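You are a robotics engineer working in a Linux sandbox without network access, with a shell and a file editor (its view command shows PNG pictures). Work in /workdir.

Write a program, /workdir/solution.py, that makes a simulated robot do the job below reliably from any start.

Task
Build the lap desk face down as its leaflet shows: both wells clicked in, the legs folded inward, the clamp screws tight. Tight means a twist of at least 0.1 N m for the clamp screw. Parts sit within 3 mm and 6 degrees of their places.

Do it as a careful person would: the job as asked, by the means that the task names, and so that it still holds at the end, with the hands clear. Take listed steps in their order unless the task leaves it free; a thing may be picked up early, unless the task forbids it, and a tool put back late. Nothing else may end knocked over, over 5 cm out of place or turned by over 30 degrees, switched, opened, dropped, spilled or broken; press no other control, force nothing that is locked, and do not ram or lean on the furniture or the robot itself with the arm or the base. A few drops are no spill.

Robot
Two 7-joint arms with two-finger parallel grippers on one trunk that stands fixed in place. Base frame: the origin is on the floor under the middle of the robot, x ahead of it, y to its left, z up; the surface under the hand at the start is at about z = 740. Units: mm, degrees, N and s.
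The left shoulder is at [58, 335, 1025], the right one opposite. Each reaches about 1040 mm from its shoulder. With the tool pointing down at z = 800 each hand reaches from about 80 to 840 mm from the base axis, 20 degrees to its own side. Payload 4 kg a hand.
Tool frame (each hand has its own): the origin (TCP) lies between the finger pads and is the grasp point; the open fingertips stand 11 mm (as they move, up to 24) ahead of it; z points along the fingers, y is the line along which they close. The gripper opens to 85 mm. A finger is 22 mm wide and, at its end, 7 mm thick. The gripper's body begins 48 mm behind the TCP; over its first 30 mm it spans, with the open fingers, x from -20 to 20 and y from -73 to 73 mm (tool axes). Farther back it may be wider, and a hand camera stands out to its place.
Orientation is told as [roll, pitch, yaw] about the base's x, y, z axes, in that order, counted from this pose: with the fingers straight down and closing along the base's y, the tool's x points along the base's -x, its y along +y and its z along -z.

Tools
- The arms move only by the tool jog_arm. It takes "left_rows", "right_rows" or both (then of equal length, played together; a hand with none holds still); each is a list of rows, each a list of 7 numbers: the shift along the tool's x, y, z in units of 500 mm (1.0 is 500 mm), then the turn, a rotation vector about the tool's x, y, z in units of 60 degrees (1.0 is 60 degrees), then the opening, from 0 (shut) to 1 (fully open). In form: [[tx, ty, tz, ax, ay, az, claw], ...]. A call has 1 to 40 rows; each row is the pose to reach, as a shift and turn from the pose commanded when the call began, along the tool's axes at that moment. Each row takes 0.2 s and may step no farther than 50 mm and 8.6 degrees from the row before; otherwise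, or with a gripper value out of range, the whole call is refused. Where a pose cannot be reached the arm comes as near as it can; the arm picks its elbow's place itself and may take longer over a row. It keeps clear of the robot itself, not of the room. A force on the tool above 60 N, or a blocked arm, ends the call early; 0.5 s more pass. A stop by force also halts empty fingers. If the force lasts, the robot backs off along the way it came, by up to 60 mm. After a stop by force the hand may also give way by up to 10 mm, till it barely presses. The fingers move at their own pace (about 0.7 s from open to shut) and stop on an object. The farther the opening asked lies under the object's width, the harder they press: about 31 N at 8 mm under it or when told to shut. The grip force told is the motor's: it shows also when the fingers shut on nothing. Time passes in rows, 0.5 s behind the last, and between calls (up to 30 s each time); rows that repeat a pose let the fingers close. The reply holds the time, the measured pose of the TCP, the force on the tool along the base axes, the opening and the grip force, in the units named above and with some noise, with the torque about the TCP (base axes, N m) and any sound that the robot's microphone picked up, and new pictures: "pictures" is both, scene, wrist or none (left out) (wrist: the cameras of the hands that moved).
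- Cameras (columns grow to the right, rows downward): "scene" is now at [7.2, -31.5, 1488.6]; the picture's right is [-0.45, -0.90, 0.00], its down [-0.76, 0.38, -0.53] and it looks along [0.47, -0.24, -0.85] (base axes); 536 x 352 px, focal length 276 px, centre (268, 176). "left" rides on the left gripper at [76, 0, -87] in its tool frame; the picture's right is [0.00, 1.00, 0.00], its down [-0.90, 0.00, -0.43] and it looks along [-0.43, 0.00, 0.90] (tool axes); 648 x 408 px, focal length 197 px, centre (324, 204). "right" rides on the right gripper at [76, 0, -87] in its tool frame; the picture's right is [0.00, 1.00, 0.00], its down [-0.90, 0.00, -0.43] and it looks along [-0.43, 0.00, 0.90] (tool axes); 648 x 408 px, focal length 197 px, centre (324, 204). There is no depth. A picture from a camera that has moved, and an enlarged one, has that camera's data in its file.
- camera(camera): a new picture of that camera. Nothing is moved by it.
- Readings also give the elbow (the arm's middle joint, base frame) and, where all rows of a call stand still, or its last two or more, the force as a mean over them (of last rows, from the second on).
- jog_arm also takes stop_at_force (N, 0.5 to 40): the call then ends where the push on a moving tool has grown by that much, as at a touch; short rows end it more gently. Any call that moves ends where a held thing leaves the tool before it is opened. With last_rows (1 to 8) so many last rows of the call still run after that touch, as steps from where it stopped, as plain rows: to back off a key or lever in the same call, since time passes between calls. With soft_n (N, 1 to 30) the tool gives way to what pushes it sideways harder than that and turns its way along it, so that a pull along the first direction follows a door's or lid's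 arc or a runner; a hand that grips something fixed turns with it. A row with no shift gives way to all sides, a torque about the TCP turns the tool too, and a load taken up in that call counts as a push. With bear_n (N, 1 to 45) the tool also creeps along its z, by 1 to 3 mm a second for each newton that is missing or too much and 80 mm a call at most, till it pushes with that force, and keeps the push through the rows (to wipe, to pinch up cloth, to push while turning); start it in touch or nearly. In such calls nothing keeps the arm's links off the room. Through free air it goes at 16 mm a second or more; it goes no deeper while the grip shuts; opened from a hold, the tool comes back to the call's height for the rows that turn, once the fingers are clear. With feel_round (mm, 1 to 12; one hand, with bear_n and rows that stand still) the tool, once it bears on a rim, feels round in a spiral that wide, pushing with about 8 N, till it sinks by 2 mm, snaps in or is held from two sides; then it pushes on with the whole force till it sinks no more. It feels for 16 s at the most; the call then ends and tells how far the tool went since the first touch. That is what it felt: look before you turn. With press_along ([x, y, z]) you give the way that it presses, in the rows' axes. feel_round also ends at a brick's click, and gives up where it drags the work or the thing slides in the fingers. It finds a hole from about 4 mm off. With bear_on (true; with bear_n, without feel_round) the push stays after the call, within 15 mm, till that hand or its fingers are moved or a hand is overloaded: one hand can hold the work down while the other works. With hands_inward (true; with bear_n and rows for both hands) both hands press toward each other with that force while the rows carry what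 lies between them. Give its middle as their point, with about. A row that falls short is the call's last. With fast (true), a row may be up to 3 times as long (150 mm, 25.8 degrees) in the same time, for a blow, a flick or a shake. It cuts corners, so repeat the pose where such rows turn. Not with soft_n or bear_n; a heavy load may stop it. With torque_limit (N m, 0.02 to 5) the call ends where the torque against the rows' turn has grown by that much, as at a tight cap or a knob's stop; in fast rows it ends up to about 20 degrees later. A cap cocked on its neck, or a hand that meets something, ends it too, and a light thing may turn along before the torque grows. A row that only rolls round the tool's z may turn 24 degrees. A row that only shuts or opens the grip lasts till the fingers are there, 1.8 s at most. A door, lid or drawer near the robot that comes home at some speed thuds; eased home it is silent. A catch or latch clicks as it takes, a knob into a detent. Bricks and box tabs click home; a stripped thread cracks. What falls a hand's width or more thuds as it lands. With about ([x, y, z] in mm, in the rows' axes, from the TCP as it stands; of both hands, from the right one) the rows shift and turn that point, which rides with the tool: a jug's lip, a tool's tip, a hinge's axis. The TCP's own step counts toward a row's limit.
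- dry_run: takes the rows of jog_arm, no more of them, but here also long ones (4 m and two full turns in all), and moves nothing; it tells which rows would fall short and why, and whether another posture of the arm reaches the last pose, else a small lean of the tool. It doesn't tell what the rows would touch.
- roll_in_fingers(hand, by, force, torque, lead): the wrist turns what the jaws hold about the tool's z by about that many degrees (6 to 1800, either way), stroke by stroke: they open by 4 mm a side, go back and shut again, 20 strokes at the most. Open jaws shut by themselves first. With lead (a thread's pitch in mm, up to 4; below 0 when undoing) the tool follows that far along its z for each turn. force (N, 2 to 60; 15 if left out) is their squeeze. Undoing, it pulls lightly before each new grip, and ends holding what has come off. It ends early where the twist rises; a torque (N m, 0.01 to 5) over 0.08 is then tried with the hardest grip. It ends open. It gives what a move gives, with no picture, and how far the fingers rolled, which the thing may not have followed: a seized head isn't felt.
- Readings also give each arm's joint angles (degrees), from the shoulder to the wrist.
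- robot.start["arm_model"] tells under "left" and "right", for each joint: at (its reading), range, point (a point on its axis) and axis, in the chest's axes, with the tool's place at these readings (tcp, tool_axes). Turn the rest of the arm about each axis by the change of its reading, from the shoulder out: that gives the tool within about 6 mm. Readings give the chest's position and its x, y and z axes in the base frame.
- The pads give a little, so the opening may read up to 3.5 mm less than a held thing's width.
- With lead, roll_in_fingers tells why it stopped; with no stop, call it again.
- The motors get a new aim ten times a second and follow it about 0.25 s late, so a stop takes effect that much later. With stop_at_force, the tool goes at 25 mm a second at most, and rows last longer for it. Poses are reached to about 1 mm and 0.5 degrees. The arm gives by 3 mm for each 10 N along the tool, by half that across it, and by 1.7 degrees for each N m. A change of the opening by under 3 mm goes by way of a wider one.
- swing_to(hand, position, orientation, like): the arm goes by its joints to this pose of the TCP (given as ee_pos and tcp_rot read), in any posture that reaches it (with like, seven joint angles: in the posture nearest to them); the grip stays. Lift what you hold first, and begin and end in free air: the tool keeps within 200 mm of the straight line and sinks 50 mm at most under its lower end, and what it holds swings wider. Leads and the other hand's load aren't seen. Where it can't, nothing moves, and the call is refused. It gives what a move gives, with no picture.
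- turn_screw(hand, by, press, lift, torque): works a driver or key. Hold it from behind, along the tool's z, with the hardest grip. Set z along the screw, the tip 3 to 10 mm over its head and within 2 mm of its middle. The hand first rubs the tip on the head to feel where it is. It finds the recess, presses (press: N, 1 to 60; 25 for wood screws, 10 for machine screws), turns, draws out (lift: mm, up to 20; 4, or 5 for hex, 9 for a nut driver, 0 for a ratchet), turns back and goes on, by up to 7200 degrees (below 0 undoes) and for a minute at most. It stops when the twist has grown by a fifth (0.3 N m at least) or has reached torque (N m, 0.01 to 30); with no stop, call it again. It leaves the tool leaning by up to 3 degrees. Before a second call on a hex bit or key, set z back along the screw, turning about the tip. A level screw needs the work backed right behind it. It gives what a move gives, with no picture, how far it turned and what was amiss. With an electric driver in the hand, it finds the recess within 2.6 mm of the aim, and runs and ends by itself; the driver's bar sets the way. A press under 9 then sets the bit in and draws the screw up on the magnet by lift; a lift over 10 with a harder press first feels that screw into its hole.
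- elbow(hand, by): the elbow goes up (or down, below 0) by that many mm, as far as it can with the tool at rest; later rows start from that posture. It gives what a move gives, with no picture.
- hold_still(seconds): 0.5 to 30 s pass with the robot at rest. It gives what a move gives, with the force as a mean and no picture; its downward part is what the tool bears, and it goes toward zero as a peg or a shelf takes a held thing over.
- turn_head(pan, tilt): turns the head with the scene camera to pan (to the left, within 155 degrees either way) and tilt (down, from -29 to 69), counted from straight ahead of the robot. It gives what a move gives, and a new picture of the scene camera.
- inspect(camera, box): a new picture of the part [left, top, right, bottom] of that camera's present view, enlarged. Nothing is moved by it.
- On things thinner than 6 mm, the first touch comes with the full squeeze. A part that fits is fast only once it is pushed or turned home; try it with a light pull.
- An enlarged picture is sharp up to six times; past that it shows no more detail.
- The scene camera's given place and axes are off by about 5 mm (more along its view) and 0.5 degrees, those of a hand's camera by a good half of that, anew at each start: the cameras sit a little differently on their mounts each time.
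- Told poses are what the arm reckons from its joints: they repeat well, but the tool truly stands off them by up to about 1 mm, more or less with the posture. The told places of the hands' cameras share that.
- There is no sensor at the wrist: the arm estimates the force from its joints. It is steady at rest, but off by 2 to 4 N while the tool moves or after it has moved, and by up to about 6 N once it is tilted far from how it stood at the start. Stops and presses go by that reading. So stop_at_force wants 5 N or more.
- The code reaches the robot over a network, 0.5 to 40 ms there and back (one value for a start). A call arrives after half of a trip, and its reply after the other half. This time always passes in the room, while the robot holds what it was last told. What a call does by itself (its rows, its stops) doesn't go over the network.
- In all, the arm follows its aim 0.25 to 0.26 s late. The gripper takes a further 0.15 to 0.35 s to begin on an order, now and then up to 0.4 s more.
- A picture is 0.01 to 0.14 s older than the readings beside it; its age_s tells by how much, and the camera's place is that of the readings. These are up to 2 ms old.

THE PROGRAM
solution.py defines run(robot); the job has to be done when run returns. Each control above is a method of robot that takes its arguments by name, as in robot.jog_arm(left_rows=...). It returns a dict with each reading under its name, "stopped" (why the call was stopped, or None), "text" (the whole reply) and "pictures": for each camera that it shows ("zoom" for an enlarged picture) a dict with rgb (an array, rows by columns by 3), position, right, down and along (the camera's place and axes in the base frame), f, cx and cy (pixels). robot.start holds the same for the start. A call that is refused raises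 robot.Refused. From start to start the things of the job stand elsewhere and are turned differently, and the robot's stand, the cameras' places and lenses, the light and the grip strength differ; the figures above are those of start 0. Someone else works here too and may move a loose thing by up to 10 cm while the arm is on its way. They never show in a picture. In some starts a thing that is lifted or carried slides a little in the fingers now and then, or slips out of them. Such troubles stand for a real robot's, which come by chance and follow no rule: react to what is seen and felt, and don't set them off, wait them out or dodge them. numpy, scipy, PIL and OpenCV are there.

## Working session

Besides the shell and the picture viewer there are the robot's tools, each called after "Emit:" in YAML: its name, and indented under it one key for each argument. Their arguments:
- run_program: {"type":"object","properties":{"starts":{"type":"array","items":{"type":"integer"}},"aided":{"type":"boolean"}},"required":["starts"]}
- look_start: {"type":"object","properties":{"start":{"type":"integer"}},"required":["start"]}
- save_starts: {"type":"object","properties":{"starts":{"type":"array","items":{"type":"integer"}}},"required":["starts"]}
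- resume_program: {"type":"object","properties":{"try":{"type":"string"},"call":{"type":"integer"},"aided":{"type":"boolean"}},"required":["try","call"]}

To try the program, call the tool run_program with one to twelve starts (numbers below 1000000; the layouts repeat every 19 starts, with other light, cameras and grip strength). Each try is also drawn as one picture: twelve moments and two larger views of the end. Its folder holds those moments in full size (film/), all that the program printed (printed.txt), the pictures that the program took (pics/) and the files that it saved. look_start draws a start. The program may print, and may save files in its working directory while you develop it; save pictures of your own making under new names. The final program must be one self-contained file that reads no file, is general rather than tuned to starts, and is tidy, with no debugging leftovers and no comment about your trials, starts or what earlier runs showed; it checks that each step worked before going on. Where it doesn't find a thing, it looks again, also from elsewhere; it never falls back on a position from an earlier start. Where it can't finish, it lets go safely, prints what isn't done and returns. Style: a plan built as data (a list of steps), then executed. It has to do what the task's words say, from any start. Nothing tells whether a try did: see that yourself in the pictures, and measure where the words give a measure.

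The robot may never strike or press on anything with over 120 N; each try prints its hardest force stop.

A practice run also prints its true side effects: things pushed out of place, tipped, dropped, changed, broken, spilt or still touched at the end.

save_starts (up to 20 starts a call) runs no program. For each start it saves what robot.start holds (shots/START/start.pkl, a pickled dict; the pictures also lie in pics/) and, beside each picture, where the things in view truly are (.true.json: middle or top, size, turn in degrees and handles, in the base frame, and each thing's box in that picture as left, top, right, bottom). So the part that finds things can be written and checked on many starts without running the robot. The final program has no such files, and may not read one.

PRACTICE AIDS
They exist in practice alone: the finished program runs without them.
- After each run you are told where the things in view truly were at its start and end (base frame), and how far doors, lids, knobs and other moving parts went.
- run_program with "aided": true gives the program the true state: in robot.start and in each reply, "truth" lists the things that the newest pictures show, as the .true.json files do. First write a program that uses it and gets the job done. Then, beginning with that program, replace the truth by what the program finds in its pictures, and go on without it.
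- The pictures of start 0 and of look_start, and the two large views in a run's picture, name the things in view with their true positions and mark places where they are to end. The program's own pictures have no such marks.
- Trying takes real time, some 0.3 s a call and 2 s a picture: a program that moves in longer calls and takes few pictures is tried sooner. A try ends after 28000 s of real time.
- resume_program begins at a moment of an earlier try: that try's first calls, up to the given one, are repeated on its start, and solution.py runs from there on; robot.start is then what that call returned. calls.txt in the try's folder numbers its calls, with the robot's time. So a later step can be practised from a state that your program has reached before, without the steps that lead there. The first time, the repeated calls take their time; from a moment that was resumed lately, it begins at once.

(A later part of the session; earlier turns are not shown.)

```bash
cd /workdir && cat src/a_geom.py src/b_parts.py src/c_vision.py
```

```text
"""Builds the lap desk face down: wells, legs, clamps, screws.

The head camera finds the parts. The hand cameras, calibrated on the board, measure each
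part before it is gripped, again in the fingers, and once more in its place.
Units are mm, degrees and N. A pose is a 4 x 4 matrix.
"""
import itertools
from dataclasses import dataclass, field
from functools import cache, cached_property
from operator import itemgetter

import cv2
import numpy as np
from scipy import ndimage, optimize
from scipy.spatial.transform import Rotation

TABLE = 740.0
WORK_AREA = np.array([[190.0, -570.0], [880.0, 430.0]])


class Trouble(Exception):
    """A step did not go as planned."""


# ------------------------------------------------------------------------------- geometry

def pose(x=0.0, y=0.0, z=0.0, yaw=0.0, pitch=0.0, roll=0.0):
    angles = np.radians([yaw, pitch, roll])
    (cy, cp, cr), (sy, sp, sr) = np.cos(angles), np.sin(angles)
    return np.array([[cy * cp, cy * sp * sr - sy * cr, cy * sp * cr + sy * sr, x],
                     [sy * cp, sy * sp * sr + cy * cr, sy * sp * cr - cy * sr, y],
                     [-sp, cp * sr, cp * cr, z], [0, 0, 0, 1]])


def heading(T):
    """A pose's turn about the vertical, told by its y axis."""
    return np.degrees(np.arctan2(-T[0, 1], T[1, 1]))


def shifted(T, x=0.0, y=0.0, z=0.0):
    T = T.copy()
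    T[:3, 3] += x, y, z
    return T


def about(pivot, change, T):
    """Pose T after a change that is given in the pivot's frame."""
    return pivot @ change @ inv(pivot) @ T


def apply(T, points):
    return np.asarray(points, float) @ T[:3, :3].T + T[:3, 3]


def wrap(angle, period=360.0):
    return (angle + period / 2) % period - period / 2


def turn_between(A, B):
    """The rotation vector from pose A to pose B, in A's axes."""
    return Rotation.from_matrix(A[:3, :3].T @ B[:3, :3]).as_rotvec(degrees=True)


def apart(A, B):
    """The distance and the angle between two poses."""
    return norm(A[:3, 3] - B[:3, 3]), norm(turn_between(A, B))


def prism(a, b, r, *levels, x=0.0, y=0.0):
    """A rectangle of half sides a, b and corner radius r round (x, y), at each level."""
    arc = np.linspace(0, np.pi / 2, 1 if r == 0 else int(3 + 2 * r ** 0.5))
    return np.array([(x + sx * (a - r) + r * np.cos(t), y + sy * (b - r) + r * np.sin(t), z)
                     for k, (sx, sy) in enumerate([(1, 1), (-1, 1), (-1, -1), (1, -1)])
                     for t in arc + k * np.pi / 2 for z in levels])


def lathe(*rings, x=0.0, y=0.0):
    """An upright round body, given as (radius, level) pairs."""
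    return np.vstack([prism(r, r, r, z, x=x, y=y) for r, z in rings])


def rod(start, end, r, z):
    """A level round bar."""
    dx, dy = np.subtract(end, start)
    along = pose(*start, z, yaw=np.degrees(np.arctan2(dy, dx)), pitch=90)
    return apply(along, lathe((r, 0), (r, np.hypot(dx, dy))))


def disc(radius):
    return cv2.getStructuringElement(cv2.MORPH_ELLIPSE, (2 * int(radius) + 1,) * 2)


norm, inv, first = np.linalg.norm, np.linalg.inv, itemgetter(0)
DOWN = pose(pitch=180)


# ---------------------------------------------------------------------------------- parts

@dataclass(eq=False)
class Kind:
    """A sort of part. Its frame has the origin under its middle, as it stands in the desk."""
    name: str
    solids: list                                # convex bodies that make up its outline
    tone: str                                   # how it stands out from the table
    period: int                                 # it looks the same after this turn (0: any)
    count: int = 1
    marks: list = field(default_factory=list)   # bodies or curves that are seen within it

    def __post_init__(self):
        self.points = np.vstack(self.solids)
        self.height = self.points[:, 2].max()
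        self.radius = norm(self.points[:, :2], axis=1).max()
        self.outlines = [self.solids] + self.marks
        self.part, self.tumble, self.ways = self, np.eye(4), [self]

    def fallen(self, tumble):
        """The same part as it lies after tipping over; `tumble` is its pose in the new frame."""
        way = Kind(self.name, [apply(tumble, solid) for solid in self.solids], self.tone, 360)
        way.part, way.tumble = self, tumble
        self.ways.append(way)
        return way

    def middle(self, T):
        return apply(T, (0, 0, self.height / 2))

    def alike(self, T):
        """All poses in which the part looks as it does at T."""
        return [T @ pose(yaw=yaw) for yaw in range(0, 360, self.period or 15)]


@dataclass(eq=False)
class Thing:
    kind: Kind
    T: np.ndarray
    sureness: float = 1.0


def bearing(end, side):
    """The pair of blocks, with peg and cheeks, that takes a leg's hinge bar."""
    y = 52 * side
    return [prism(7.13, 10.43, 0, 12, 21.9, x=127.3 * end, y=y),
            lathe((3, 21.9), (3, 29.5), x=127.4 * end, y=y),
            prism(7.7, 13.47, 0, 12, 21.9, x=153.4 * end, y=y),
            *(prism(7.7, 1.43, 0, 12, 25.15, x=153.4 * end, y=y + d) for d in (-12.04, 12.04))]


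def leg_bars():
    bend = np.radians([0, 30, 60, 90])
    path = [(sx * 52 + 8 * np.cos(t), sy * 74 + 8 * np.sin(t))
            for k, (sx, sy) in enumerate([(1, 1), (-1, 1), (-1, -1), (1, -1)])
            for t in bend + k * np.pi / 2]
    return [rod(a, b, 5, 5) for a, b in zip(path, path[1:] + path[:1])]


CORNERS = list(itertools.product((1, -1), repeat=2))
RUBBER_FEET = [rod((60, 38 * side), (60, 66 * side), 5.4, 5) for side in (1, -1)]
FOOT_ENDS = [np.array([(60 + 5.3 * np.sin(t), y, 5 + 5.3 * np.cos(t))
                       for t in np.linspace(-1, 1, 40)]) for y in (-66, -38, 38, 66)]
BOARD_HOLES = [lathe((24.35, 12), x=77.4), prism(12.3, 42.2, 6.3, 12, x=-78)]

BOARD = Kind("board", [prism(166.2, 106.3, 18, 12)], "green", 360,
             marks=[BOARD_HOLES] + [bearing(*corner) for corner in CORNERS])
PEN_WELL = Kind("pen well", [lathe((21.8, 0), (23.1, 1.5), (23.1, 9)),
                             lathe((28, 8.8), (28, 10.8)),
                             lathe((23, 10), (23, 25), (21.5, 26.5))], "grey", 0)
CRAYON_WELL = Kind("crayon well", [prism(12, 42, 6, 1, 9.5), prism(16, 46, 10, 9.2, 10.4),
                                   np.vstack([prism(11.6, 41.5, 5.6, 10),
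                                              prism(10.6, 40.5, 4.7, 23.7)])], "pink", 180)
LEG = Kind("leg", leg_bars(), "busy", 360, 2, FOOT_ENDS)
CLAMP = Kind("clamp", [prism(20, 10, 0, 0, 8.6)], "grey", 180, 4,
             [[lathe((3.45, 8.6), x=x) for x in (-12.6, 12.6)]])
SCREW = Kind("screw", [lathe((2.1, 0), (2.9, 0.8), (2.9, 16.1)),
                       lathe((5.35, 16.1), (5.35, 19.3), (4.35, 20.65))], "busy", 0, 4,
             [[lathe((4.35, 20.65))], [lathe((2.87, 20.65))]])
LYING_SCREW = SCREW.fallen(pose(-10, 0, 2.6, pitch=80.5))
SCREW_HEAD = Kind("screw head", SCREW.solids[1:], "busy", 0, 4, SCREW.marks)
PARTS = LEG, CRAYON_WELL, PEN_WELL, CLAMP, SCREW


# --------------------------------------------------------------------------------- vision

def camera_pose(picture):
    T = pose(*picture["position"])
    axes = np.transpose([picture["right"], picture["down"], picture["along"]])
    T[:3, :3] = Rotation.from_matrix(axes).as_matrix()
    return T


def project(picture, camera, points):
    q = apply(inv(camera), points)
    centre = np.array([picture["cx"], picture["cy"]]) - 0.5
    return centre + picture["f"] * q[..., :2] / np.maximum(q[..., 2:], 1)


class View:
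    """Pictures redrawn as seen straight down from their camera's place, `scale` px to a mm."""

    def __init__(self, pictures, camera, low, high, level, scale):
        self.camera, self.eye = camera, camera[:3, 3]
        self.low, self.level, self.scale = np.asarray(low, float), level, scale
        columns, rows = ((high - self.low) * scale).astype(int)
        plane = self.point(np.dstack(np.meshgrid(np.arange(columns), np.arange(rows))), level)
        self.rgb = np.zeros((rows, columns, 3), np.float32)
        weight = np.zeros((rows, columns), np.float32)
        for picture in pictures:
            uv = project(picture, camera, plane).astype(np.float32)
            size = np.array(picture["rgb"].shape[1::-1], np.float32)
            inset = np.minimum(uv, size - 1 - uv).min(axis=2).clip(1e-3, 30)
            self.rgb += inset[..., None] * cv2.remap(
                np.float32(picture["rgb"]), uv, None, cv2.INTER_CUBIC,
                borderMode=cv2.BORDER_REPLICATE).clip(0, 255)
            weight += inset
        self.rgb /= weight[..., None]
        self.seen = np.uint8(weight > 2)

    def px(self, points):
        spread = (self.eye[2] - self.level) / np.maximum(self.eye[2] - points[..., 2:], 5)
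        return (self.eye[:2] + (points[..., :2] - self.eye[:2]) * spread - self.low) * self.scale

    def point(self, uv, z):
        ray = np.asarray(uv) / self.scale + self.low - self.eye[:2]
        xy = self.eye[:2] + ray * (self.eye[2] - z) / (self.eye[2] - self.level)
        return np.concatenate([xy, np.full_like(xy[..., :1], z)], axis=-1)

    def cover(self, solids, T, margin=0.0):
        """The pixels that solids at pose T take up."""
        mask = np.zeros_like(self.seen)
        for solid in solids:
            fill(mask, self.px(apply(T, solid)))
        return cv2.dilate(mask, disc(margin * self.scale)) > 0

    def hide(self, solids, T, margin):
        self.seen[self.cover(solids, T, margin)] = 0

    @cached_property
    def tones(self):
        """From 0 to 1, how far each pixel has a certain look, with the table as the norm."""
        seen = self.seen > 0
        red, green, blue = np.moveaxis(np.log(cv2.GaussianBlur(self.rgb, (0, 0), 1) + 8), 2, 0)
        warm, cool = (c - green - np.median((c - green)[seen]) for c in (red, blue))
        shade = np.percentile(red[seen], 60) - red
        slope = norm(np.gradient(red + green + blue), axis=0) * self.scale / 3
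        plain = np.minimum((cool - 0.15) / 0.1, (-warm - 0.03) / 0.05)
        tones = dict(dark=(shade - 0.5) / 0.4,
                     grey=np.minimum(np.maximum(plain, (shade - 0.9) / 0.2), (shade - 0.15) / 0.1),
                     white=np.minimum(plain, (0.25 - shade) / 0.1),
                     pink=(warm - 0.3) / 0.2,
                     green=np.minimum((-warm - 0.12) / 0.08, (0.26 - cool) / 0.1) * (shade < 0.35),
                     wood=(0.2 - np.hypot(warm, cool)) / 0.1,
                     busy=(slope - 1.5 * np.median(slope[seen]) - 0.005) / 0.03)
        return {name: np.float32(tone.clip(0, 1)) for name, tone in tones.items()}

    @cached_property
    def edges(self):
        """Each pixel's edge as a complex number: its strength, and twice its direction."""
        down, right = np.gradient(np.log(cv2.GaussianBlur(self.rgb, (0, 0), 1) + 20), axis=(0, 1))
        doubled = ((right + 1j * down) ** 2).mean(axis=2)
        return doubled / (abs(doubled) + 1e-4) ** 0.8


def fill(mask, uv, value=1):
    hull = cv2.convexHull(np.float32(uv.clip(-2e4, 2e4)))
    cv2.fillConvexPoly(mask, np.int32(hull * 16), float(value), shift=4)


def silhouette(view, solids, T):
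    """The points on a curve, or on the joint outline of solids, and their normals in the view."""
    if isinstance(solids, np.ndarray):
        tangent = np.gradient(view.px(apply(T, solids)), axis=0)
        return solids, tangent[:, ::-1] * [1, -1] / norm(tangent, axis=1, keepdims=True)
    hulls = []
    for solid in solids:
        uv = view.px(apply(T, solid))
        order = cv2.convexHull(np.float32(uv), returnPoints=False)[:, 0]
        side = np.roll(uv[order], -1, axis=0) - uv[order]
        length = norm(side, axis=1)
        order, side, length = (a[length > 1e-2] for a in (order, side, length))
        hulls.append((solid[order], uv[order], side[:, ::-1] * [1, -1] / length[:, None], length))
    points, normals = [], []
    for corners, uv, normal, length in hulls:
        run = np.r_[0, np.cumsum(length)]
        at = np.interp(np.arange(1, run[-1], 3), run, np.arange(len(run)))
        k = at.astype(int)
        spots = corners[k] + (np.roll(corners, -1, axis=0) - corners)[k] * (at - k)[:, None]
        outside = view.px(apply(T, spots)) + normal[k]
        free = np.ones(len(k), bool)
        for _, other, out, _ in hulls:
            if other is not uv:
                free &= (outside @ out.T - (other * out).sum(axis=1)).max(axis=1) > 0
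        points.append(spots[free])
        normals.append(normal[k][free])
    return np.vstack(points), np.vstack(normals)


def sample(image, uv):
    return cv2.remap(image, np.float32(uv), None, cv2.INTER_LINEAR)


def visible_outline(view, outlines, T, open_to_view):
    """The outlines' points that can be seen, with their normals and pixels."""
    points, normals = map(np.vstack, zip(*(silhouette(view, s, T) for s in outlines)))
    uv = view.px(apply(T, points))
    beside = uv[:, None] + normals[:, None] * np.array([[-2], [2]])
    shown = sample(open_to_view, beside).min(axis=1) > 0
    return points[shown], normals[shown], uv[shown]


def slide(view, outlines, T, span, open_to_view):
    """Shifts the outlines by up to `span` to where they meet most edges: (merit, pose)."""
    points, normals, uv = visible_outline(view, outlines, T, open_to_view)
    if not len(points):
        return 0.0, T
    far = int(span * view.scale)
    edges = np.pad(view.edges * open_to_view, (far, far + 1))
    merit = np.zeros((2 * far + 1,) * 2)
    for (u, v), normal in zip(np.round(uv).astype(int), normals):
        merit += (edges[v:v + 2 * far + 1, u:u + 2 * far + 1] / complex(*normal) ** 2).real
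    _, best, _, at = cv2.minMaxLoc(merit)
    middle = apply(T, points.mean(axis=0))
    there = view.point(view.px(middle) + at - far, middle[2])
    return best / len(points), shifted(T, *(there - middle))


def find_edges(view, outlines, T, reach, open_to_view):
    """For each visible outline point: the point, its normal, the nearby edge and its clarity."""
    points, normals, uv = visible_outline(view, outlines, T, open_to_view)
    if not len(points):
        return points, normals, uv, np.zeros(0)
    steps = np.arange(-reach - 3, reach + 3.1, 0.5)
    line = uv[:, None] + normals[:, None] * steps[:, None]
    along = (normals[:, ::-1] * [1, -1])[:, None]
    profile = sum(sample(view.rgb, line + k * along) for k in (-1.5, -0.5, 0.5, 1.5)) / 4
    slope = 2 * norm(ndimage.gaussian_filter1d(profile, 1.6, axis=1, order=1), axis=2)
    peak = (slope >= np.roll(slope, 1, 1)) & (slope >= np.roll(slope, -1, 1))
    peak &= (abs(steps) <= reach) & (sample(open_to_view, line) > 0)
    merit = peak * np.sqrt(slope) * np.exp(-(steps / reach) ** 2)
    row, k = np.arange(len(uv)), merit.argmax(axis=1)
    a, b, c = (slope[row, k + d] for d in (-1, 0, 1))
    offset = steps[k] + 0.25 * (a - c) / np.minimum(a - 2 * b + c, -1e-6) * peak[row, k]
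    clarity = ((b - 2) / (2 + 0.06 * profile[row, k].mean(axis=1))).clip(0, 1) * peak[row, k]
    return points, normals, uv + normals * offset[:, None], clarity


def unhidden(view, hidden):
    mask = view.seen.copy()
    for thing in hidden:
        mask[view.cover(thing.kind.solids, thing.T, 1.2)] = 0
    return mask


def fit(views, masks, outlines, place, spread, reaches=(7, 5, 4, 3, 2.5, 2)):
    """Lays the outlines at place(x, view) onto the views' edges.

    `spread` is how far each number of x is expected to be from 0. Gives x and the share of
    the outline that was found.
    """
    spread = np.asarray(spread, float)
    free = np.flatnonzero(spread)
    x = np.zeros(len(spread))

    def misses(x):
        return np.concatenate([((v.px(apply(place(x, v), points)) - uv) * normals).sum(axis=1)
                               for v, (points, normals, uv, _) in zip(views, edges)])

    for reach in reaches:
        edges = [find_edges(v, outlines, place(x, v), reach, m) for v, m in zip(views, masks)]
        clarity = np.concatenate([e[3] for e in edges])
        if clarity.sum() < 6:
            return x, 0.0
        miss = misses(x)
        J = np.transpose([(misses(x + 0.01 * np.eye(len(x))[i]) - miss) / 0.01 for i in free])
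        step = np.zeros(len(free))
        for _ in range(6):
            weight = clarity / (reach ** 2 + 9 * (miss + J @ step) ** 2)
            step = -np.linalg.solve((J.T * weight) @ J + np.diag(spread[free] ** -2),
                                    (J.T * weight) @ miss + x[free] / spread[free] ** 2)
        x[free] += step
    return x, float(np.mean(clarity * (abs(misses(x)) < 1.2)))


def refine(views, kind, guesses, span, spread, frame=None, hidden=()):
    """A part's pose within `span` of one of the guesses, and the share of it that was found.

    `spread` holds x, y, z, yaw, pitch, roll along the given frame's axes, else the base's.
    """
    masks = [unhidden(view, hidden) for view in views]
    _, T = max((slide(views[0], kind.outlines, T, span, masks[0]) for T in guesses), key=first)
    pivot = np.eye(4) if frame is None else frame.copy()
    pivot[:3, 3] = kind.middle(T)
    x, score = fit(views, masks, kind.outlines, lambda x, _: about(pivot, pose(*x), T), spread)
    return about(pivot, pose(*x), T), score


def calibrate(views, board, board_spread, hidden):
    """The board's pose, the camera's offset from its told place, and the share found."""
    def place(x, view):
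        return view.camera @ inv(view.camera @ pose(*x[:6])) @ board @ pose(*x[6:])

    def misses(x):
        return np.r_[np.ravel([apply(place(x, view) - T, BOARD.points[::6])
                               for view, T in zip(views, apparent)]), x / spread]

    spread = np.array((4, 4, 5, 0.4, 0.4, 0.4) + board_spread)
    apparent = []
    for view in views:
        guesses = [board @ pose(z=z * (view.eye[2] - TABLE), yaw=yaw)
                   for z in (-0.02, -0.01, 0, 0.01, 0.02) for yaw in (-1, 0, 1)]
        apparent.append(refine([view], BOARD, guesses, 35, (5, 5, 8, 2, 0.4, 0.4),
                               hidden=hidden)[0])
    rough = optimize.least_squares(misses, np.zeros(len(spread))).x
    x, score = fit(views, [unhidden(view, hidden) for view in views], BOARD.outlines,
                   lambda x, view: place(rough + x, view), spread, (3, 2, 1.5))
    return board @ pose(*(rough + x)[6:]), pose(*(rough + x)[:6]), score
```

```bash
cd /workdir && cat src/d_arm.py src/e_survey.py
```

```text
# ----------------------------------------------------------------------------------- arms

def fingertips(gap):
    """How far the fingertips stand ahead of the TCP."""
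    return np.interp(gap, (0, 11, 24, 40, 50, 68, 85), (23.7, 24.2, 23.6, 22.2, 20.4, 16.4, 10.7))


def fingers(gap):
    """The fingers and their linkage, as solids in the tool frame."""
    tip, face = fingertips(gap), gap / 2
    pad = [(11.2, face, face + 7.5, z) for z in (tip, tip - 38)]
    back = [(7.5, face + 7, face + 14.5, tip - 9), (13.5, face + 7, face + 26, tip - 38)]
    link = [(15, face + 1, face + 28, tip - 36), (20, face + 1, face + 30, tip - 42),
            (20, 3, 75, -78)]
    return [np.array([(sx * x, side * y, z) for x, inner, outer, z in sections
                      for sx in (1, -1) for y in (inner, outer)])
            for sections in (pad, back, link) for side in (1, -1)] + [prism(38, 38, 30, -68, -80)]


@cache
def hand_points(gap):
    """Points on the outside of the hand and wrist, in the tool frame."""
    tip, face = fingertips(gap), gap / 2
    ridges = [(11, face, tip), (11, face + 4, tip), (11, face + 7.5, tip),
              (8, face + 15, tip - 8), (14, face + 26, tip - 36), (20, 73, -50)]
    return np.vstack([[(x * half, side * y, z) for half, y, z in ridges
                       for x in np.linspace(-1, 1, 5) for side in (1, -1)],
                      prism(28, 28, 0, -72, -130, x=85), lathe((47, -75), (47, -300))[::5]])


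def enlarge(robot, camera, picture, low, high):
    """A new picture of the pixels from low to high of a camera's whole picture."""
    full = np.array(picture["rgb"].shape[1::-1])
    size = full * np.clip(((high - low) / full).max(), 1 / 6, 1)
    corner = np.clip((low + high - size) / 2, 0, full - size)
    box = np.r_[corner, corner + size].astype(int).tolist()
    return robot.inspect(camera=camera, box=box)["pictures"]["zoom"]


@dataclass
class Load:
    """A part in the fingers."""
    kind: Kind
    T: np.ndarray       # its pose in the tool frame
    width: float


class Arm:
    """One arm with its gripper and its camera."""

    def __init__(self, robot, name):
        self.robot, self.name, self.side = robot, name, 1 if name == "left" else -1
        model = robot.start["arm_model"][name]
        chain = np.array([*model["point"][1:6:2], model["tcp"]])
        self.upper, self.fore, self.hand = norm(np.diff(chain, axis=0), axis=1)
        self.shoulder = chain[0] + robot.start["chest position"]
        self.signs = np.array([-self.side, 1, self.side, 1, self.side, 1, self.side])
        self.home = pose(480, 365 * self.side, TABLE + 440, yaw=-90) @ DOWN
        self.load, self.calibrated = None, False
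        self.read(robot.start)
        self.opening = min(self.gap, 85)
        self.lens = robot.camera(camera=name)["pictures"][name]
        self.mount = inv(self.T) @ camera_pose(self.lens)

    def read(self, reply, aim=None):
        """Takes in a reply's readings and notices when the load is gone.

        Rows count from the pose last commanded, so that is kept as long as the arm follows it.
        """
        self.reply = reply
        self.T = pose(*self.reading("ee_pos"), *self.reading("tcp_rot")[::-1]) @ DOWN
        self.gap = self.reading("finger_gap")
        self.stopped = reply.get("stopped") or ""
        follows = aim is not None and not self.stopped and max(apart(aim, self.T)) < 2.5
        self.aim = aim if follows else self.T
        if self.load and ("left the tool" in self.stopped or self.gap < self.load.width - 3):
            lost, self.load = self.load, None
            raise Trouble(f"the {lost.kind.name} slipped out of the fingers")

    def reading(self, name):
        return self.reply[f"{self.name}_{name}"]

    def posture(self, T):
        """The joint angles that reach T with the elbow on top, or None where there are none."""
        wrist = apply(T, (0, 0, -self.hand)) - self.shoulder
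        bend = (wrist @ wrist - self.upper ** 2 - self.fore ** 2) / (2 * self.upper * self.fore)
        if abs(bend) >= 1:
            return None
        pan, elbow = np.arctan2(wrist[1], wrist[0]), np.arccos(bend)
        lift = np.arccos(wrist[2] / norm(wrist)) - np.arctan2(self.fore * np.sin(elbow),
                                                              self.upper + self.fore * bend)
        W = pose(yaw=np.degrees(pan), pitch=np.degrees(lift + elbow)).T @ T
        return np.degrees([pan, lift, 0, elbow, np.arctan2(W[1, 2], W[0, 2]),
                           np.arccos(W[2, 2].clip(-1, 1)), np.arctan2(-W[2, 1], W[2, 0])])

    def strain(self, T):
        """How awkward a pose is: 0 when it is easy, infinite when it is out of reach."""
        q = self.posture(T)
        if q is None or not 16 < q[3] < 143 or q[5] > 113 or abs(q[6]) > 163:
            return np.inf
        return max(0, 36 - q[3], q[3] - 138, abs(q[6]) - 150) / 5

    def jog(self, offsets, **options):
        """Plays poses that are given in the present tool frame."""
        rows = [[*(T[:3, 3] / 500), *(turn_between(np.eye(4), T) / 60), self.opening / 85]
                for T in offsets]
        reply = self.robot.jog_arm(**{f"{self.name}_rows": np.array(rows).tolist()}, **options)
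        self.read(reply, None if "bear_n" in options else self.aim @ offsets[-1])

    def line(self, goal, step, rest=0, **options):
        """Goes straight toward a pose, `step` mm a row, and stays for `rest` more rows."""
        shift, turn = apply(inv(self.aim), goal[:3, 3]), turn_between(self.aim, goal)
        count = int(np.clip(max(norm(shift) / step, norm(turn) / 7) + 1, 1, 40 - rest))
        offsets = []
        for share in np.r_[np.arange(1, count + 1) / count, [1] * rest]:
            offsets.append(pose(*shift * share))
            offsets[-1][:3, :3] = Rotation.from_rotvec(turn * share, degrees=True).as_matrix()
        self.jog(offsets, **options)

    def expect(self, goal):
        distance, angle = apart(self.T, goal)
        if self.stopped or distance > 12 or angle > 5:
            raise Trouble(f"the {self.name} hand did not get there: {self.stopped or 'too far'}")

    def move(self, goal):
        """Goes straight to a pose through free air."""
        self.line(goal, 25, rest=2)
        self.expect(goal)

    def feel(self, goal, step, force=7):
        """Goes toward a pose; tells whether it touched something on the way."""
        self.line(goal, step, stop_at_force=force)
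        return bool(self.stopped)

    def swing(self, goal):
        angles = Rotation.from_matrix((goal @ DOWN)[:3, :3]).as_euler("xyz", degrees=True)
        self.read(self.robot.swing_to(hand=self.name, position=goal[:3, 3].tolist(),
                                      orientation=angles.tolist(),
                                      like=(self.signs * self.posture(goal)).tolist()), goal)
        self.expect(goal)

    def roll(self, angle, step=23, **options):
        """Turns the hand about its own axis; above 0 is the way that tightens."""
        turns = np.linspace(0, angle, int(abs(angle) / step) + 2)[1:]
        self.jog([pose(yaw=turn) for turn in turns], **options)

    def open_to(self, gap):
        if abs(gap - self.opening) > 0.5:
            self.opening = gap
            self.jog([np.eye(4)] * 2)

    def view(self, picture, points, margin, scale=None):
        """The surroundings of some points in a picture of this hand, without its fingers."""
        camera = self.T @ self.mount
        eye, middle = camera[:3, 3], points.mean(axis=0)
        flat = (eye + (points - eye) * (middle[2] - eye[2]) / (points[:, 2:] - eye[2]))[:, :2]
        view = View([picture], camera, flat.min(axis=0) - margin, flat.max(axis=0) + margin,
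                    middle[2], scale or 0.9 * picture["f"] / norm(middle - eye))
        view.hide(fingers(self.gap), self.T, 0.8 if self.calibrated else 12)
        return view

    def look_around(self, spot, radius, scale):
        picture = self.robot.camera(camera=self.name)["pictures"][self.name]
        return self.view(picture, np.array([spot]), radius, scale)

    def look_at(self, points, margin):
        """An enlarged view of some points."""
        around = (points[:, None] + prism(margin, margin, margin, 0)[::3]).reshape(-1, 3)
        uv = project(self.lens, self.T @ self.mount, around)
        picture = enlarge(self.robot, self.name, self.lens, uv.min(axis=0), uv.max(axis=0))
        return self.view(picture, points, margin)


# --------------------------------------------------------------------------------- survey

def photograph(robot, camera, whole):
    """Enlarged pictures that together show the work area."""
    area = prism(*np.ptp(WORK_AREA, axis=0) / 2, 0, TABLE) + [*WORK_AREA.mean(axis=0), 0]
    uv = project(whole, camera_pose(whole), area).clip(0, whole["rgb"].shape[1::-1])
    low, high = uv.min(axis=0), uv.max(axis=0)
    size = (high - low) / [2.75, 1.88]
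    corners = [low + (high - low - size) * [i, j] for i in (0, 0.5, 1) for j in (0, 1)]
    return [enlarge(robot, camera, whole, corner, corner + size) for corner in corners]


def overview(pictures, offset):
    view = View(pictures, camera_pose(pictures[0]) @ offset, *WORK_AREA, TABLE + 5, 1.2)
    view.tones
    return view


def scan(view, kind, count):
    """Rough poses at which a part on the table matches its tone best."""
    shrink = 1.0 if kind.radius < 30 else 0.5
    scale = view.scale * shrink
    tone = cv2.resize(view.tones[kind.tone] * view.seen, None, fx=shrink, fy=shrink,
                      interpolation=cv2.INTER_AREA)
    middle = view.point(ndimage.center_of_mass(view.seen)[::-1], TABLE + kind.height / 2)
    half = int((kind.radius + kind.height + 10) * scale)
    poses, matches = [], []
    for yaw in np.arange(0, np.clip(kind.period, 1, 180), min(20, 280 / kind.radius)):
        poses.append(pose(*middle[:2], TABLE, yaw=yaw))
        body = np.zeros((2 * half + 1,) * 2, np.uint8)
        for solid in kind.solids:
            fill(body, (view.px(apply(poses[-1], solid)) - view.px(middle)) * shrink + half)
        matches.append(cv2.filter2D(tone, -1, stencil(body, kind, scale),
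                                    borderType=cv2.BORDER_CONSTANT))
    best, which = np.max(matches, axis=0), np.argmax(matches, axis=0)
    for _ in range(count):
        _, match, _, at = cv2.minMaxLoc(best)
        if match < 0.2:
            return
        there = view.point((np.array(at) + 0.5) / shrink - 0.5, middle[2])
        yield shifted(poses[which[at[::-1]]], *(there - middle))
        cv2.circle(best, at, int(max(14, kind.radius) * scale), -1, -1)


def stencil(body, kind, scale):
    """Weights that compare a body's pixels with a ring round it."""
    gap = 3 if kind.tone == "busy" else 1
    ring = cv2.dilate(body, disc((gap + 6) * scale)) - cv2.dilate(body, disc(gap * scale))
    return np.float32(body / max(body.sum(), 1) - ring / max(ring.sum(), 1))


def examine(view, kind, T, rise=0.0):
    """How surely a resting part is near pose T, from 0 to 1, and its pose."""
    turns = range(0, 360, 15) if kind is LYING_SCREW else [0]
    T, score = refine([view], kind, [T @ pose(yaw=turn) for turn in turns], 5,
                      (3, 3, rise, 8, 0, 0))
    if kind in (LEG, BOARD):
        sign, tone = (RUBBER_FEET, "dark") if kind is LEG else (BOARD_HOLES[:1], "wood")
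        T = max(T, T @ pose(yaw=180), key=lambda T: view.tones[tone][view.cover(sign, T)].sum())
    body = np.uint8(view.cover(kind.solids, T))
    weights = np.minimum(stencil(body, kind, view.scale), view.seen)
    return float((weights * view.tones[kind.tone]).sum()) * score, T


def find_board(view):
    found = [examine(view, BOARD, T, 10) for T in scan(view, BOARD, 1)]
    if not found or found[0][0] < 0.08:
        raise Trouble("the board is not to be seen")
    T = found[0][1]
    return pose(*view.point(view.px(T[:3, 3]), TABLE), yaw=heading(T))


def blobs(mask, radius):
    """The outlines of a mask's patches that are wider than a disc, the largest first."""
    mask = cv2.morphologyEx(np.uint8(mask), cv2.MORPH_OPEN, disc(radius))
    outlines = cv2.findContours(mask, cv2.RETR_EXTERNAL, cv2.CHAIN_APPROX_SIMPLE)[0]
    return sorted(outlines, key=cv2.contourArea, reverse=True)


class Survey:
    """What an overview shows: the table's bounds, the loose parts, and what else stands there."""

    def __init__(self, view, board, fitted, doubted):
        self.view, self.board, self.doubted = view, board, doubted
        rough = (view.tones["wood"] < 0.5) | (view.tones["busy"] > 0.5)
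        u, v, _, _ = cv2.boundingRect(blobs(~rough & (view.seen > 0), 4)[0])
        self.front, self.wall, _ = view.point((u, v - 3), TABLE)
        view.seen[:, :u] = view.seen[:v] = 0
        paper = np.zeros_like(view.seen)
        broad = cv2.morphologyEx(view.seen * (view.tones["wood"] < 0.5), cv2.MORPH_OPEN,
                                 np.ones((141, 1)))
        for outline in blobs(broad | (view.tones["white"] * view.seen > 0.5), 3):
            if cv2.contourArea(outline) > 1500 and outline[..., 0].max() > paper.shape[1] * 0.9:
                fill(paper, outline[:, 0])
        paper[:, -1] = 1
        paper = np.maximum.accumulate(cv2.dilate(paper, np.ones((41, 7))), axis=1)
        self.back = view.point((paper.any(axis=0).argmax(), 0), TABLE)[0]
        view.seen[paper > 0] = 0
        face = view.cover(BOARD.solids, board)
        whole = view.cover([prism(170, 110, 20, 0, 12)], board, 4)
        view.seen[whole & ~ndimage.binary_erosion(face, iterations=4)] = 0
        for solids in BOARD.marks:
            view.hide(solids, board, 3)
        for thing in fitted:
            view.hide(thing.kind.solids, thing.T, 3)
        self.loose = []
        for kind in PARTS:
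            self.find(kind, kind.count - sum(thing.kind is kind for thing in fitted))
        clutter = np.zeros_like(paper)
        for outline in blobs(rough & (cv2.erode(view.seen, disc(4)) > 0) & ~whole, 1):
            if cv2.contourArea(outline) > 250 and min(cv2.minAreaRect(outline)[1]) > 14:
                cv2.fillPoly(clutter, [outline], 1)
        clutter = cv2.erode(cv2.dilate(clutter, disc(7)), disc(9))
        self.ground = np.float32(np.maximum(35 * clutter, 5 * paper + 2.5 * paper.cumsum(axis=1)))

    def find(self, kind, count):
        if not count:
            return
        found = []
        for way in kind.ways:
            for T in scan(self.view, way, 3 * count + (24 if kind is SCREW else 1)):
                middle = way.middle(T)
                if (abs(apply(inv(self.board), middle)[:2]) < (170, 110)).all():
                    T = shifted(T, *self.view.point(self.view.px(middle), middle[2] + 12) - middle)
                sureness, T = examine(self.view, way, T)
                doubts = sum(thing.kind.part is kind and apart(T, thing.T)[0] < 10
                             for thing in self.doubted)
                found.append(Thing(way, T, sureness * 0.6 ** doubts * 0.75 ** (way is not kind)))
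        taken = []
        self.dbg = getattr(self, 'dbg', {}); self.dbg[kind] = found
        for thing in sorted(found, key=lambda thing: -thing.sureness):
            if thing.sureness > 0.1 and all(apart(thing.T, other.T)[0] > 15 for other in taken):
                taken.append(thing)
        for thing in taken[:count]:
            self.view.hide(thing.kind.solids, thing.T, 3)
            self.loose.append(thing)
```

```bash
cd /workdir && cat src/f_plan.py src/h_run.py src/z_debug.py dev/inj.py
```

```text
# ------------------------------------------------------------------------- choosing grasps

HOVER = 46.0


@dataclass
class Grip:
    """A place for the fingertips on a part; they close along its y axis."""
    spot: np.ndarray
    width: float
    slack: float = 2.5      # how much lower a corner of a leaning finger may come
    cost: float = 0.0


GRIPS = {
    PEN_WELL: [Grip(pose(z=14), 46, 2)],
    CRAYON_WELL: [Grip(pose(y=y, z=13, yaw=90), 22, 1.5, abs(y) / 5) for y in (0, -20, 20)],
    LEG: [Grip(pose(-60, y, 1.7, yaw=90), 10, 0.3, abs(y) / 5) for y in (0, -20, 20)]
    + [Grip(pose(-15, y, 1.7), 10, 0.3, 10) for y in (-82, 82)],
    CLAMP: [Grip(pose(z=3.8, yaw=90), 40), Grip(pose(z=3.8), 20, cost=3)],
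    SCREW: [Grip(pose(z=14.5), 10.6, 3.5)],
    LYING_SCREW: [Grip(pose(5.3, 0, 2.5), 10.6, 1.7)],
}


@dataclass
class Grasp:
    T: np.ndarray       # the tool's pose in the part's frame
    width: float
    opening: float
    cost: float


def grasps(thing):
    """The ways to take hold of a loose part."""
    leans = (0, -12, 12, -24, 24, -36, 36) if thing.kind is thing.kind.part else (0, -20, 20, 54)
    for grip, turn, lean, play in itertools.product(
            GRIPS[thing.kind], range(0, 360, 180 if thing.kind.period else 15), leans, (14, 7)):
        sine = np.sin(np.radians(lean))
        along = np.sign(lean) * 11 - grip.slack / sine if 11 * abs(sine) > grip.slack else 0
        T = grip.spot @ pose(yaw=turn, pitch=lean) @ DOWN @ pose(along, 0, -fingertips(grip.width))
        cost = grip.cost + min(abs(lean), 36) / 3 + 14 / play
        yield Grasp(T, grip.width, grip.width + play, cost)


class Terrain:
    """How high things stand on the table, for keeping the hands clear of them."""
    MARGINS = (1, 30), (4, 6), (10, 2)      # distance kept, and the cost of coming nearer

    def __init__(self, survey, board, things):
        self.survey, self.scale = survey, survey.view.scale
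        bodies = [apply(board, solid) for solids in BOARD.outlines for solid in solids]
        bodies += [apply(board, prism(170, 110, 20, 12))]
        bodies += [apply(thing.T, solid) for thing in things for solid in thing.kind.solids]
        height = np.zeros_like(survey.ground)
        for body in sorted(bodies, key=lambda body: body[:, 2].max()):
            fill(height, (body[:, :2] - WORK_AREA[0]) * self.scale, body[:, 2].max() - TABLE)
        height = TABLE + np.maximum(height, survey.ground)
        self.maps = [cv2.dilate(height, disc(margin * self.scale)) for margin, _ in self.MARGINS]

    def cost(self, points):
        """How badly these points are crowded."""
        limit = np.subtract(self.maps[0].shape[::-1], 1)
        u, v = ((points[:, :2] - WORK_AREA[0]) * self.scale).astype(int).clip(0, limit).T
        under = [points[:, 2] < height[v, u] for height in self.maps]
        off_wall = points[:, 1].min() - self.survey.wall
        if off_wall < 8 or (points[under[-1], 2] > TABLE + 45).any():
            return np.inf
        return (sum(hit.any() * cost for hit, (_, cost) in zip(under, self.MARGINS))
                + under[0].sum() + max(0, 30 - off_wall) / 3)


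def effort(arm, terrain, T, opening):
    """The cost of bringing a hand down to pose T."""
    strain = max(arm.strain(T), arm.strain(shifted(T, z=HOVER)))
    return strain if strain == np.inf else strain + terrain.cost(apply(T, hand_points(opening)))


def best_goal(arm, terrain, load, goals):
    """Of some poses for a part in the fingers, the easiest: (cost, pose)."""
    tool = inv(load.T)
    return min(((effort(arm, terrain, goal @ tool, load.width + 8), goal) for goal in goals),
               key=first, default=(np.inf, None))


# ----------------------------------------------------------------------------------- plan

@dataclass
class Step:
    text: str
    action: callable
    seat: Seat


def plan(board):
    """The leaflet's steps; within each, from the robot's left to its right."""
    corners = sorted(CORNERS, key=lambda c: -apply(board, (140 * c[0], 52 * c[1], 0))[1])
    wells = [Seat("pen well", PEN_WELL, pose(77.4, 0, 3.2), 9, 25, True),
             Seat("crayon well", CRAYON_WELL, pose(-78, 0, 2.8), 9, 25, True)]
    legs = [Seat(f"leg {n}", LEG, pose(80 * end, 0, 12, yaw=90 + 90 * end), 18, 10)
            for n, (end, _) in enumerate(corners[::2], 1)]
    clamps = [Seat(f"clamp {n}", CLAMP, pose(140 * end, 52 * side, 22), 8, 10)
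              for n, (end, side) in enumerate(corners, 1)]
    screws = [Seat(f"screw {n}", SCREW, pose(152.6 * end, 52 * side, 20.8), 10, 8)
              for n, (end, side) in enumerate(corners, 1)]
    steps = [Step(f"fit {seat.name}", Builder.fit, seat) for seat in wells + legs + clamps]
    for seat in screws:
        steps += [Step(f"put in {seat.name}", Builder.fit, seat),
                  Step(f"tighten {seat.name}", Builder.tighten, seat)]
    return steps


def run(robot):
    builder = Builder(robot)
    steps, failures, lost = None, 0, True
    while steps != [] and failures < 4:
        try:
            if lost:
                builder.look_over_table()
                steps, lost = steps or plan(builder.board), False
            steps[0].action(builder, steps[0].seat)
            steps, failures = steps[1:], 0
        except (Trouble, robot.Refused) as trouble:
            print(f"{steps[0].text if steps else 'looking'}: {trouble}")
            failures, lost = failures + 1, True
    builder.leave()
    if steps != []:
        print("Not done:", ", ".join(step.text for step in steps) if steps else "all of it")


# ================================================================= development logging only
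import pickle, time, traceback, warnings
warnings.simplefilter('ignore')
np.set_printoptions(precision=2, suppress=True, linewidth=200)
_D = dict(log=open('log.txt', 'w'), n=0, t=0, truth={}, k=0, calls=0, B=None)
_NAMES = {'desk board': BOARD, 'pen well': PEN_WELL, 'crayon well': CRAYON_WELL, 'folding leg': LEG, 'leg clamp': CLAMP, 'clamp screw': SCREW}
def note(*a):
    print(f"{_D['t']:6.1f} #{_D['calls']}", *a, file=_D['log'], flush=True)
def _six(T):
    return np.r_[T[:3, 3], Rotation.from_matrix(T[:3, :3]).as_euler('xyz', degrees=True)[::-1]]
def _near(kind, p):
    c = [t for t in _D['truth'] if _NAMES.get(t['name']) is (SCREW if kind is SCREW_HEAD else kind.part)]
    if not c: return ''
    t = min(c, key=lambda t: norm(np.subtract(t['centre'], p)))
    return f"TRUE {[int(x) for x in t['centre']]} y{t['yaw']:.0f} t{t['tilt']}"
class _Robot:
    def __init__(s, r): s.r, s.start, s.Refused = r, r.start, r.Refused
    def __getattr__(s, name):
        def f(**k):
            try: r = getattr(s.r, name)(**k)
            except s.Refused as e:
                note(name, 'REFUSED', e); raise
            _D['calls'] += 1; _D['t'] = r.get('t', _D['t'])
            if r.get('truth') and r.get('pictures'): _D['truth'] = r['truth']
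            h = k.get('hand') or ('left' if 'left_rows' in k else 'right' if 'right_rows' in k else None)
            if h:
                rows = k.get(h + '_rows'); g = lambda x: r[f'{h}_{x}']
                known = ('t:', 'left_', 'right_', 'chest', 'head pan', 'right joints allow', 'left joints allow', 'stops so')
                note('  ', h[0], name[:5], '' if rows is None else f"{len(rows)}x{np.round(np.array(rows[-1]) * ([500] * 3 + [60] * 3 + [85]), 1).tolist()}",
                     {a: b for a, b in k.items() if np.isscalar(b) and a != 'hand'} or '', f"p{g('ee_pos')} r{g('tcp_rot')} F{g('wrist_force')} T{g('torque')[2]} g{g('finger_gap')}/{g('finger_force')} q3,7={g('joint angles')[2]},{g('joint angles')[6]} ey{g('elbow')[1]:.0f}",
                     *[l[:160] for l in r['text'].split('\n') if not l.startswith(known)])
            return r
        return f
def _draw(v, items, size=420):
    im = np.uint8((v.rgb / 255) ** .7 * 255); im[v.seen == 0] = im[v.seen == 0] * .7 + np.array([0, 0, 60])
    k = size / max(im.shape)
    im = cv2.resize(im, None, fx=k, fy=k, interpolation=cv2.INTER_CUBIC if k > 1 else cv2.INTER_AREA)
    for kind, T in items:
        for s in kind.outlines:
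            for u in np.round((v.px(apply(T, silhouette(v, s, T)[0])) + .5) * k - .5).astype(int):
                if 0 <= u[0] < im.shape[1] and 0 <= u[1] < im.shape[0]: im[u[1], u[0]] = (0, 255, 255) if kind is CRAYON_WELL else (255, 0, 0)
    return im
_refine = refine
def refine(views, kind, guesses, span, spread, frame=None, hidden=()):
    T, s = _refine(views, kind, guesses, span, spread, frame, hidden)
    if views[0].eye[2] < 1100:
        _D['n'] += 1
        note(f"SEE {_D['n']:03d} {_D.get('fn')} {kind.name if kind is kind.part else 'LYING'} s{s:.2f} mid{kind.middle(T)} ypr{_six(T)[3:]} d{kind.middle(T) - kind.middle(guesses[0])}", _near(kind, kind.middle(T)))
        im = _draw(views[0], [(kind, T)]); cv2.putText(im, f"{_D['n']} {_D.get('fn')} {s:.2f}", (3, 12), 0, .45, (255, 255, 0))
        cv2.imwrite(f"see{_D['n']:03d}.png", im[..., ::-1])
        if kind is not BOARD or s < .7:
            pickle.dump(dict(fn=_D.get('fn'), views=[dict(rgb=cv2.imencode('.png', np.uint8(v.rgb + .5))[1], seen=cv2.imencode('.png', v.seen)[1], camera=v.camera, eye=v.eye, low=v.low, level=v.level, scale=v.scale) for v in views],
                         kind=kind.name if kind is kind.part else 'lying', guesses=guesses, span=span, spread=spread, frame=frame, hidden=[(t.kind.name, t.T) for t in hidden], T=T, s=s, truth=_D['truth'], tool=_D['B'].arm.T, gap=_D['B'].arm.gap), open(f"see{_D['n']:03d}.pkl", 'wb'))
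    return T, s
_photograph = photograph
def photograph(*a):
    _D['pics'] = _photograph(*a); return _D['pics']
def _wrap(name):
    f = getattr(Builder, name)
    def g(self, *a, **k):
        _D['B'] = self; old = _D.get('fn'); _D['fn'] = name
        if not name.startswith('see'): note('==', name, *[getattr(x, 'name', '') for x in a])
        try: r = f(self, *a, **k)
        except Trouble as e:
            note('!!', name, e); raise
        finally: _D['fn'] = old
        if name == 'choose': note('   chose', r[0].name, _six(r[1].T), _six(r[1].T @ r[2].T @ DOWN), r[2].opening)
        if name == 'pull_up': self.see_screw(a[0], 0)
        if name == 'insert': note('   inserted', r)
        if name == 'see_load': note('   load', _six(self.arm.load.T @ DOWN))
        if name == 'calibrate_hand': note('   cal', _six(a[0].mount), _six(self.board))
        if name == 'look_over_table':
            _D['k'] += 1; S = self.survey
            note('   loose', [(t.kind.name[:5] if t.kind is t.kind.part else 'LYING', *_six(t.T)[:4].round().astype(int).tolist(), round(t.sureness, 2)) for t in S.loose])
            cv2.imwrite(f"survey{_D['k']}.jpg", _draw(S.view, [(t.kind, t.T) for t in S.loose], 1092).transpose(1, 0, 2)[::-1, ::-1, ::-1])
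            pickle.dump(dict(pics=_D['pics'], off=self.head_offset, board=self.board, fitted=[(t.kind.name, t.T) for t in self.fitted()]), open(f"survey{_D['k']}.pkl", 'wb'))
        return r
    setattr(Builder, name, g)
for _n in [n for n in vars(Builder) if not n.startswith('_') and n not in ('fitted', 'terrain', 'goals', 'best_grasp', 'grip_head', 'turning_place', 'rise', 'travel', 'park', 'use', 'release') and callable(getattr(Builder, n))]: _wrap(_n)
_run = run
def run(robot):
    t0 = time.time()
    try: _run(_Robot(robot))
    except Exception:
        print(traceback.format_exc()[-700:])
    print(f"sim {_D['t']:.0f} real {time.time() - t0:.0f} cpu {time.process_time():.0f}")

_insert, _dropped = Builder.insert, set()
def _drop(self, seat, goal):
    if seat.name in ('screw 1', 'screw 4') and seat.name not in _dropped:
        _dropped.add(seat.name); arm = self.arm
        if seat.name == 'screw 4':
            T = arm.T.copy(); T[:2, 3] += 0.35 * (goal[:2, 3] - T[:2, 3]); self.travel(arm, T)
        arm.jog([pose(pitch=6), pose(pitch=10, roll=4)])
        note('DROP', arm.T[:3, 3]); self.release(); raise Trouble('dropped on purpose')
    return _insert(self, seat, goal)
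Builder.insert = _drop
```

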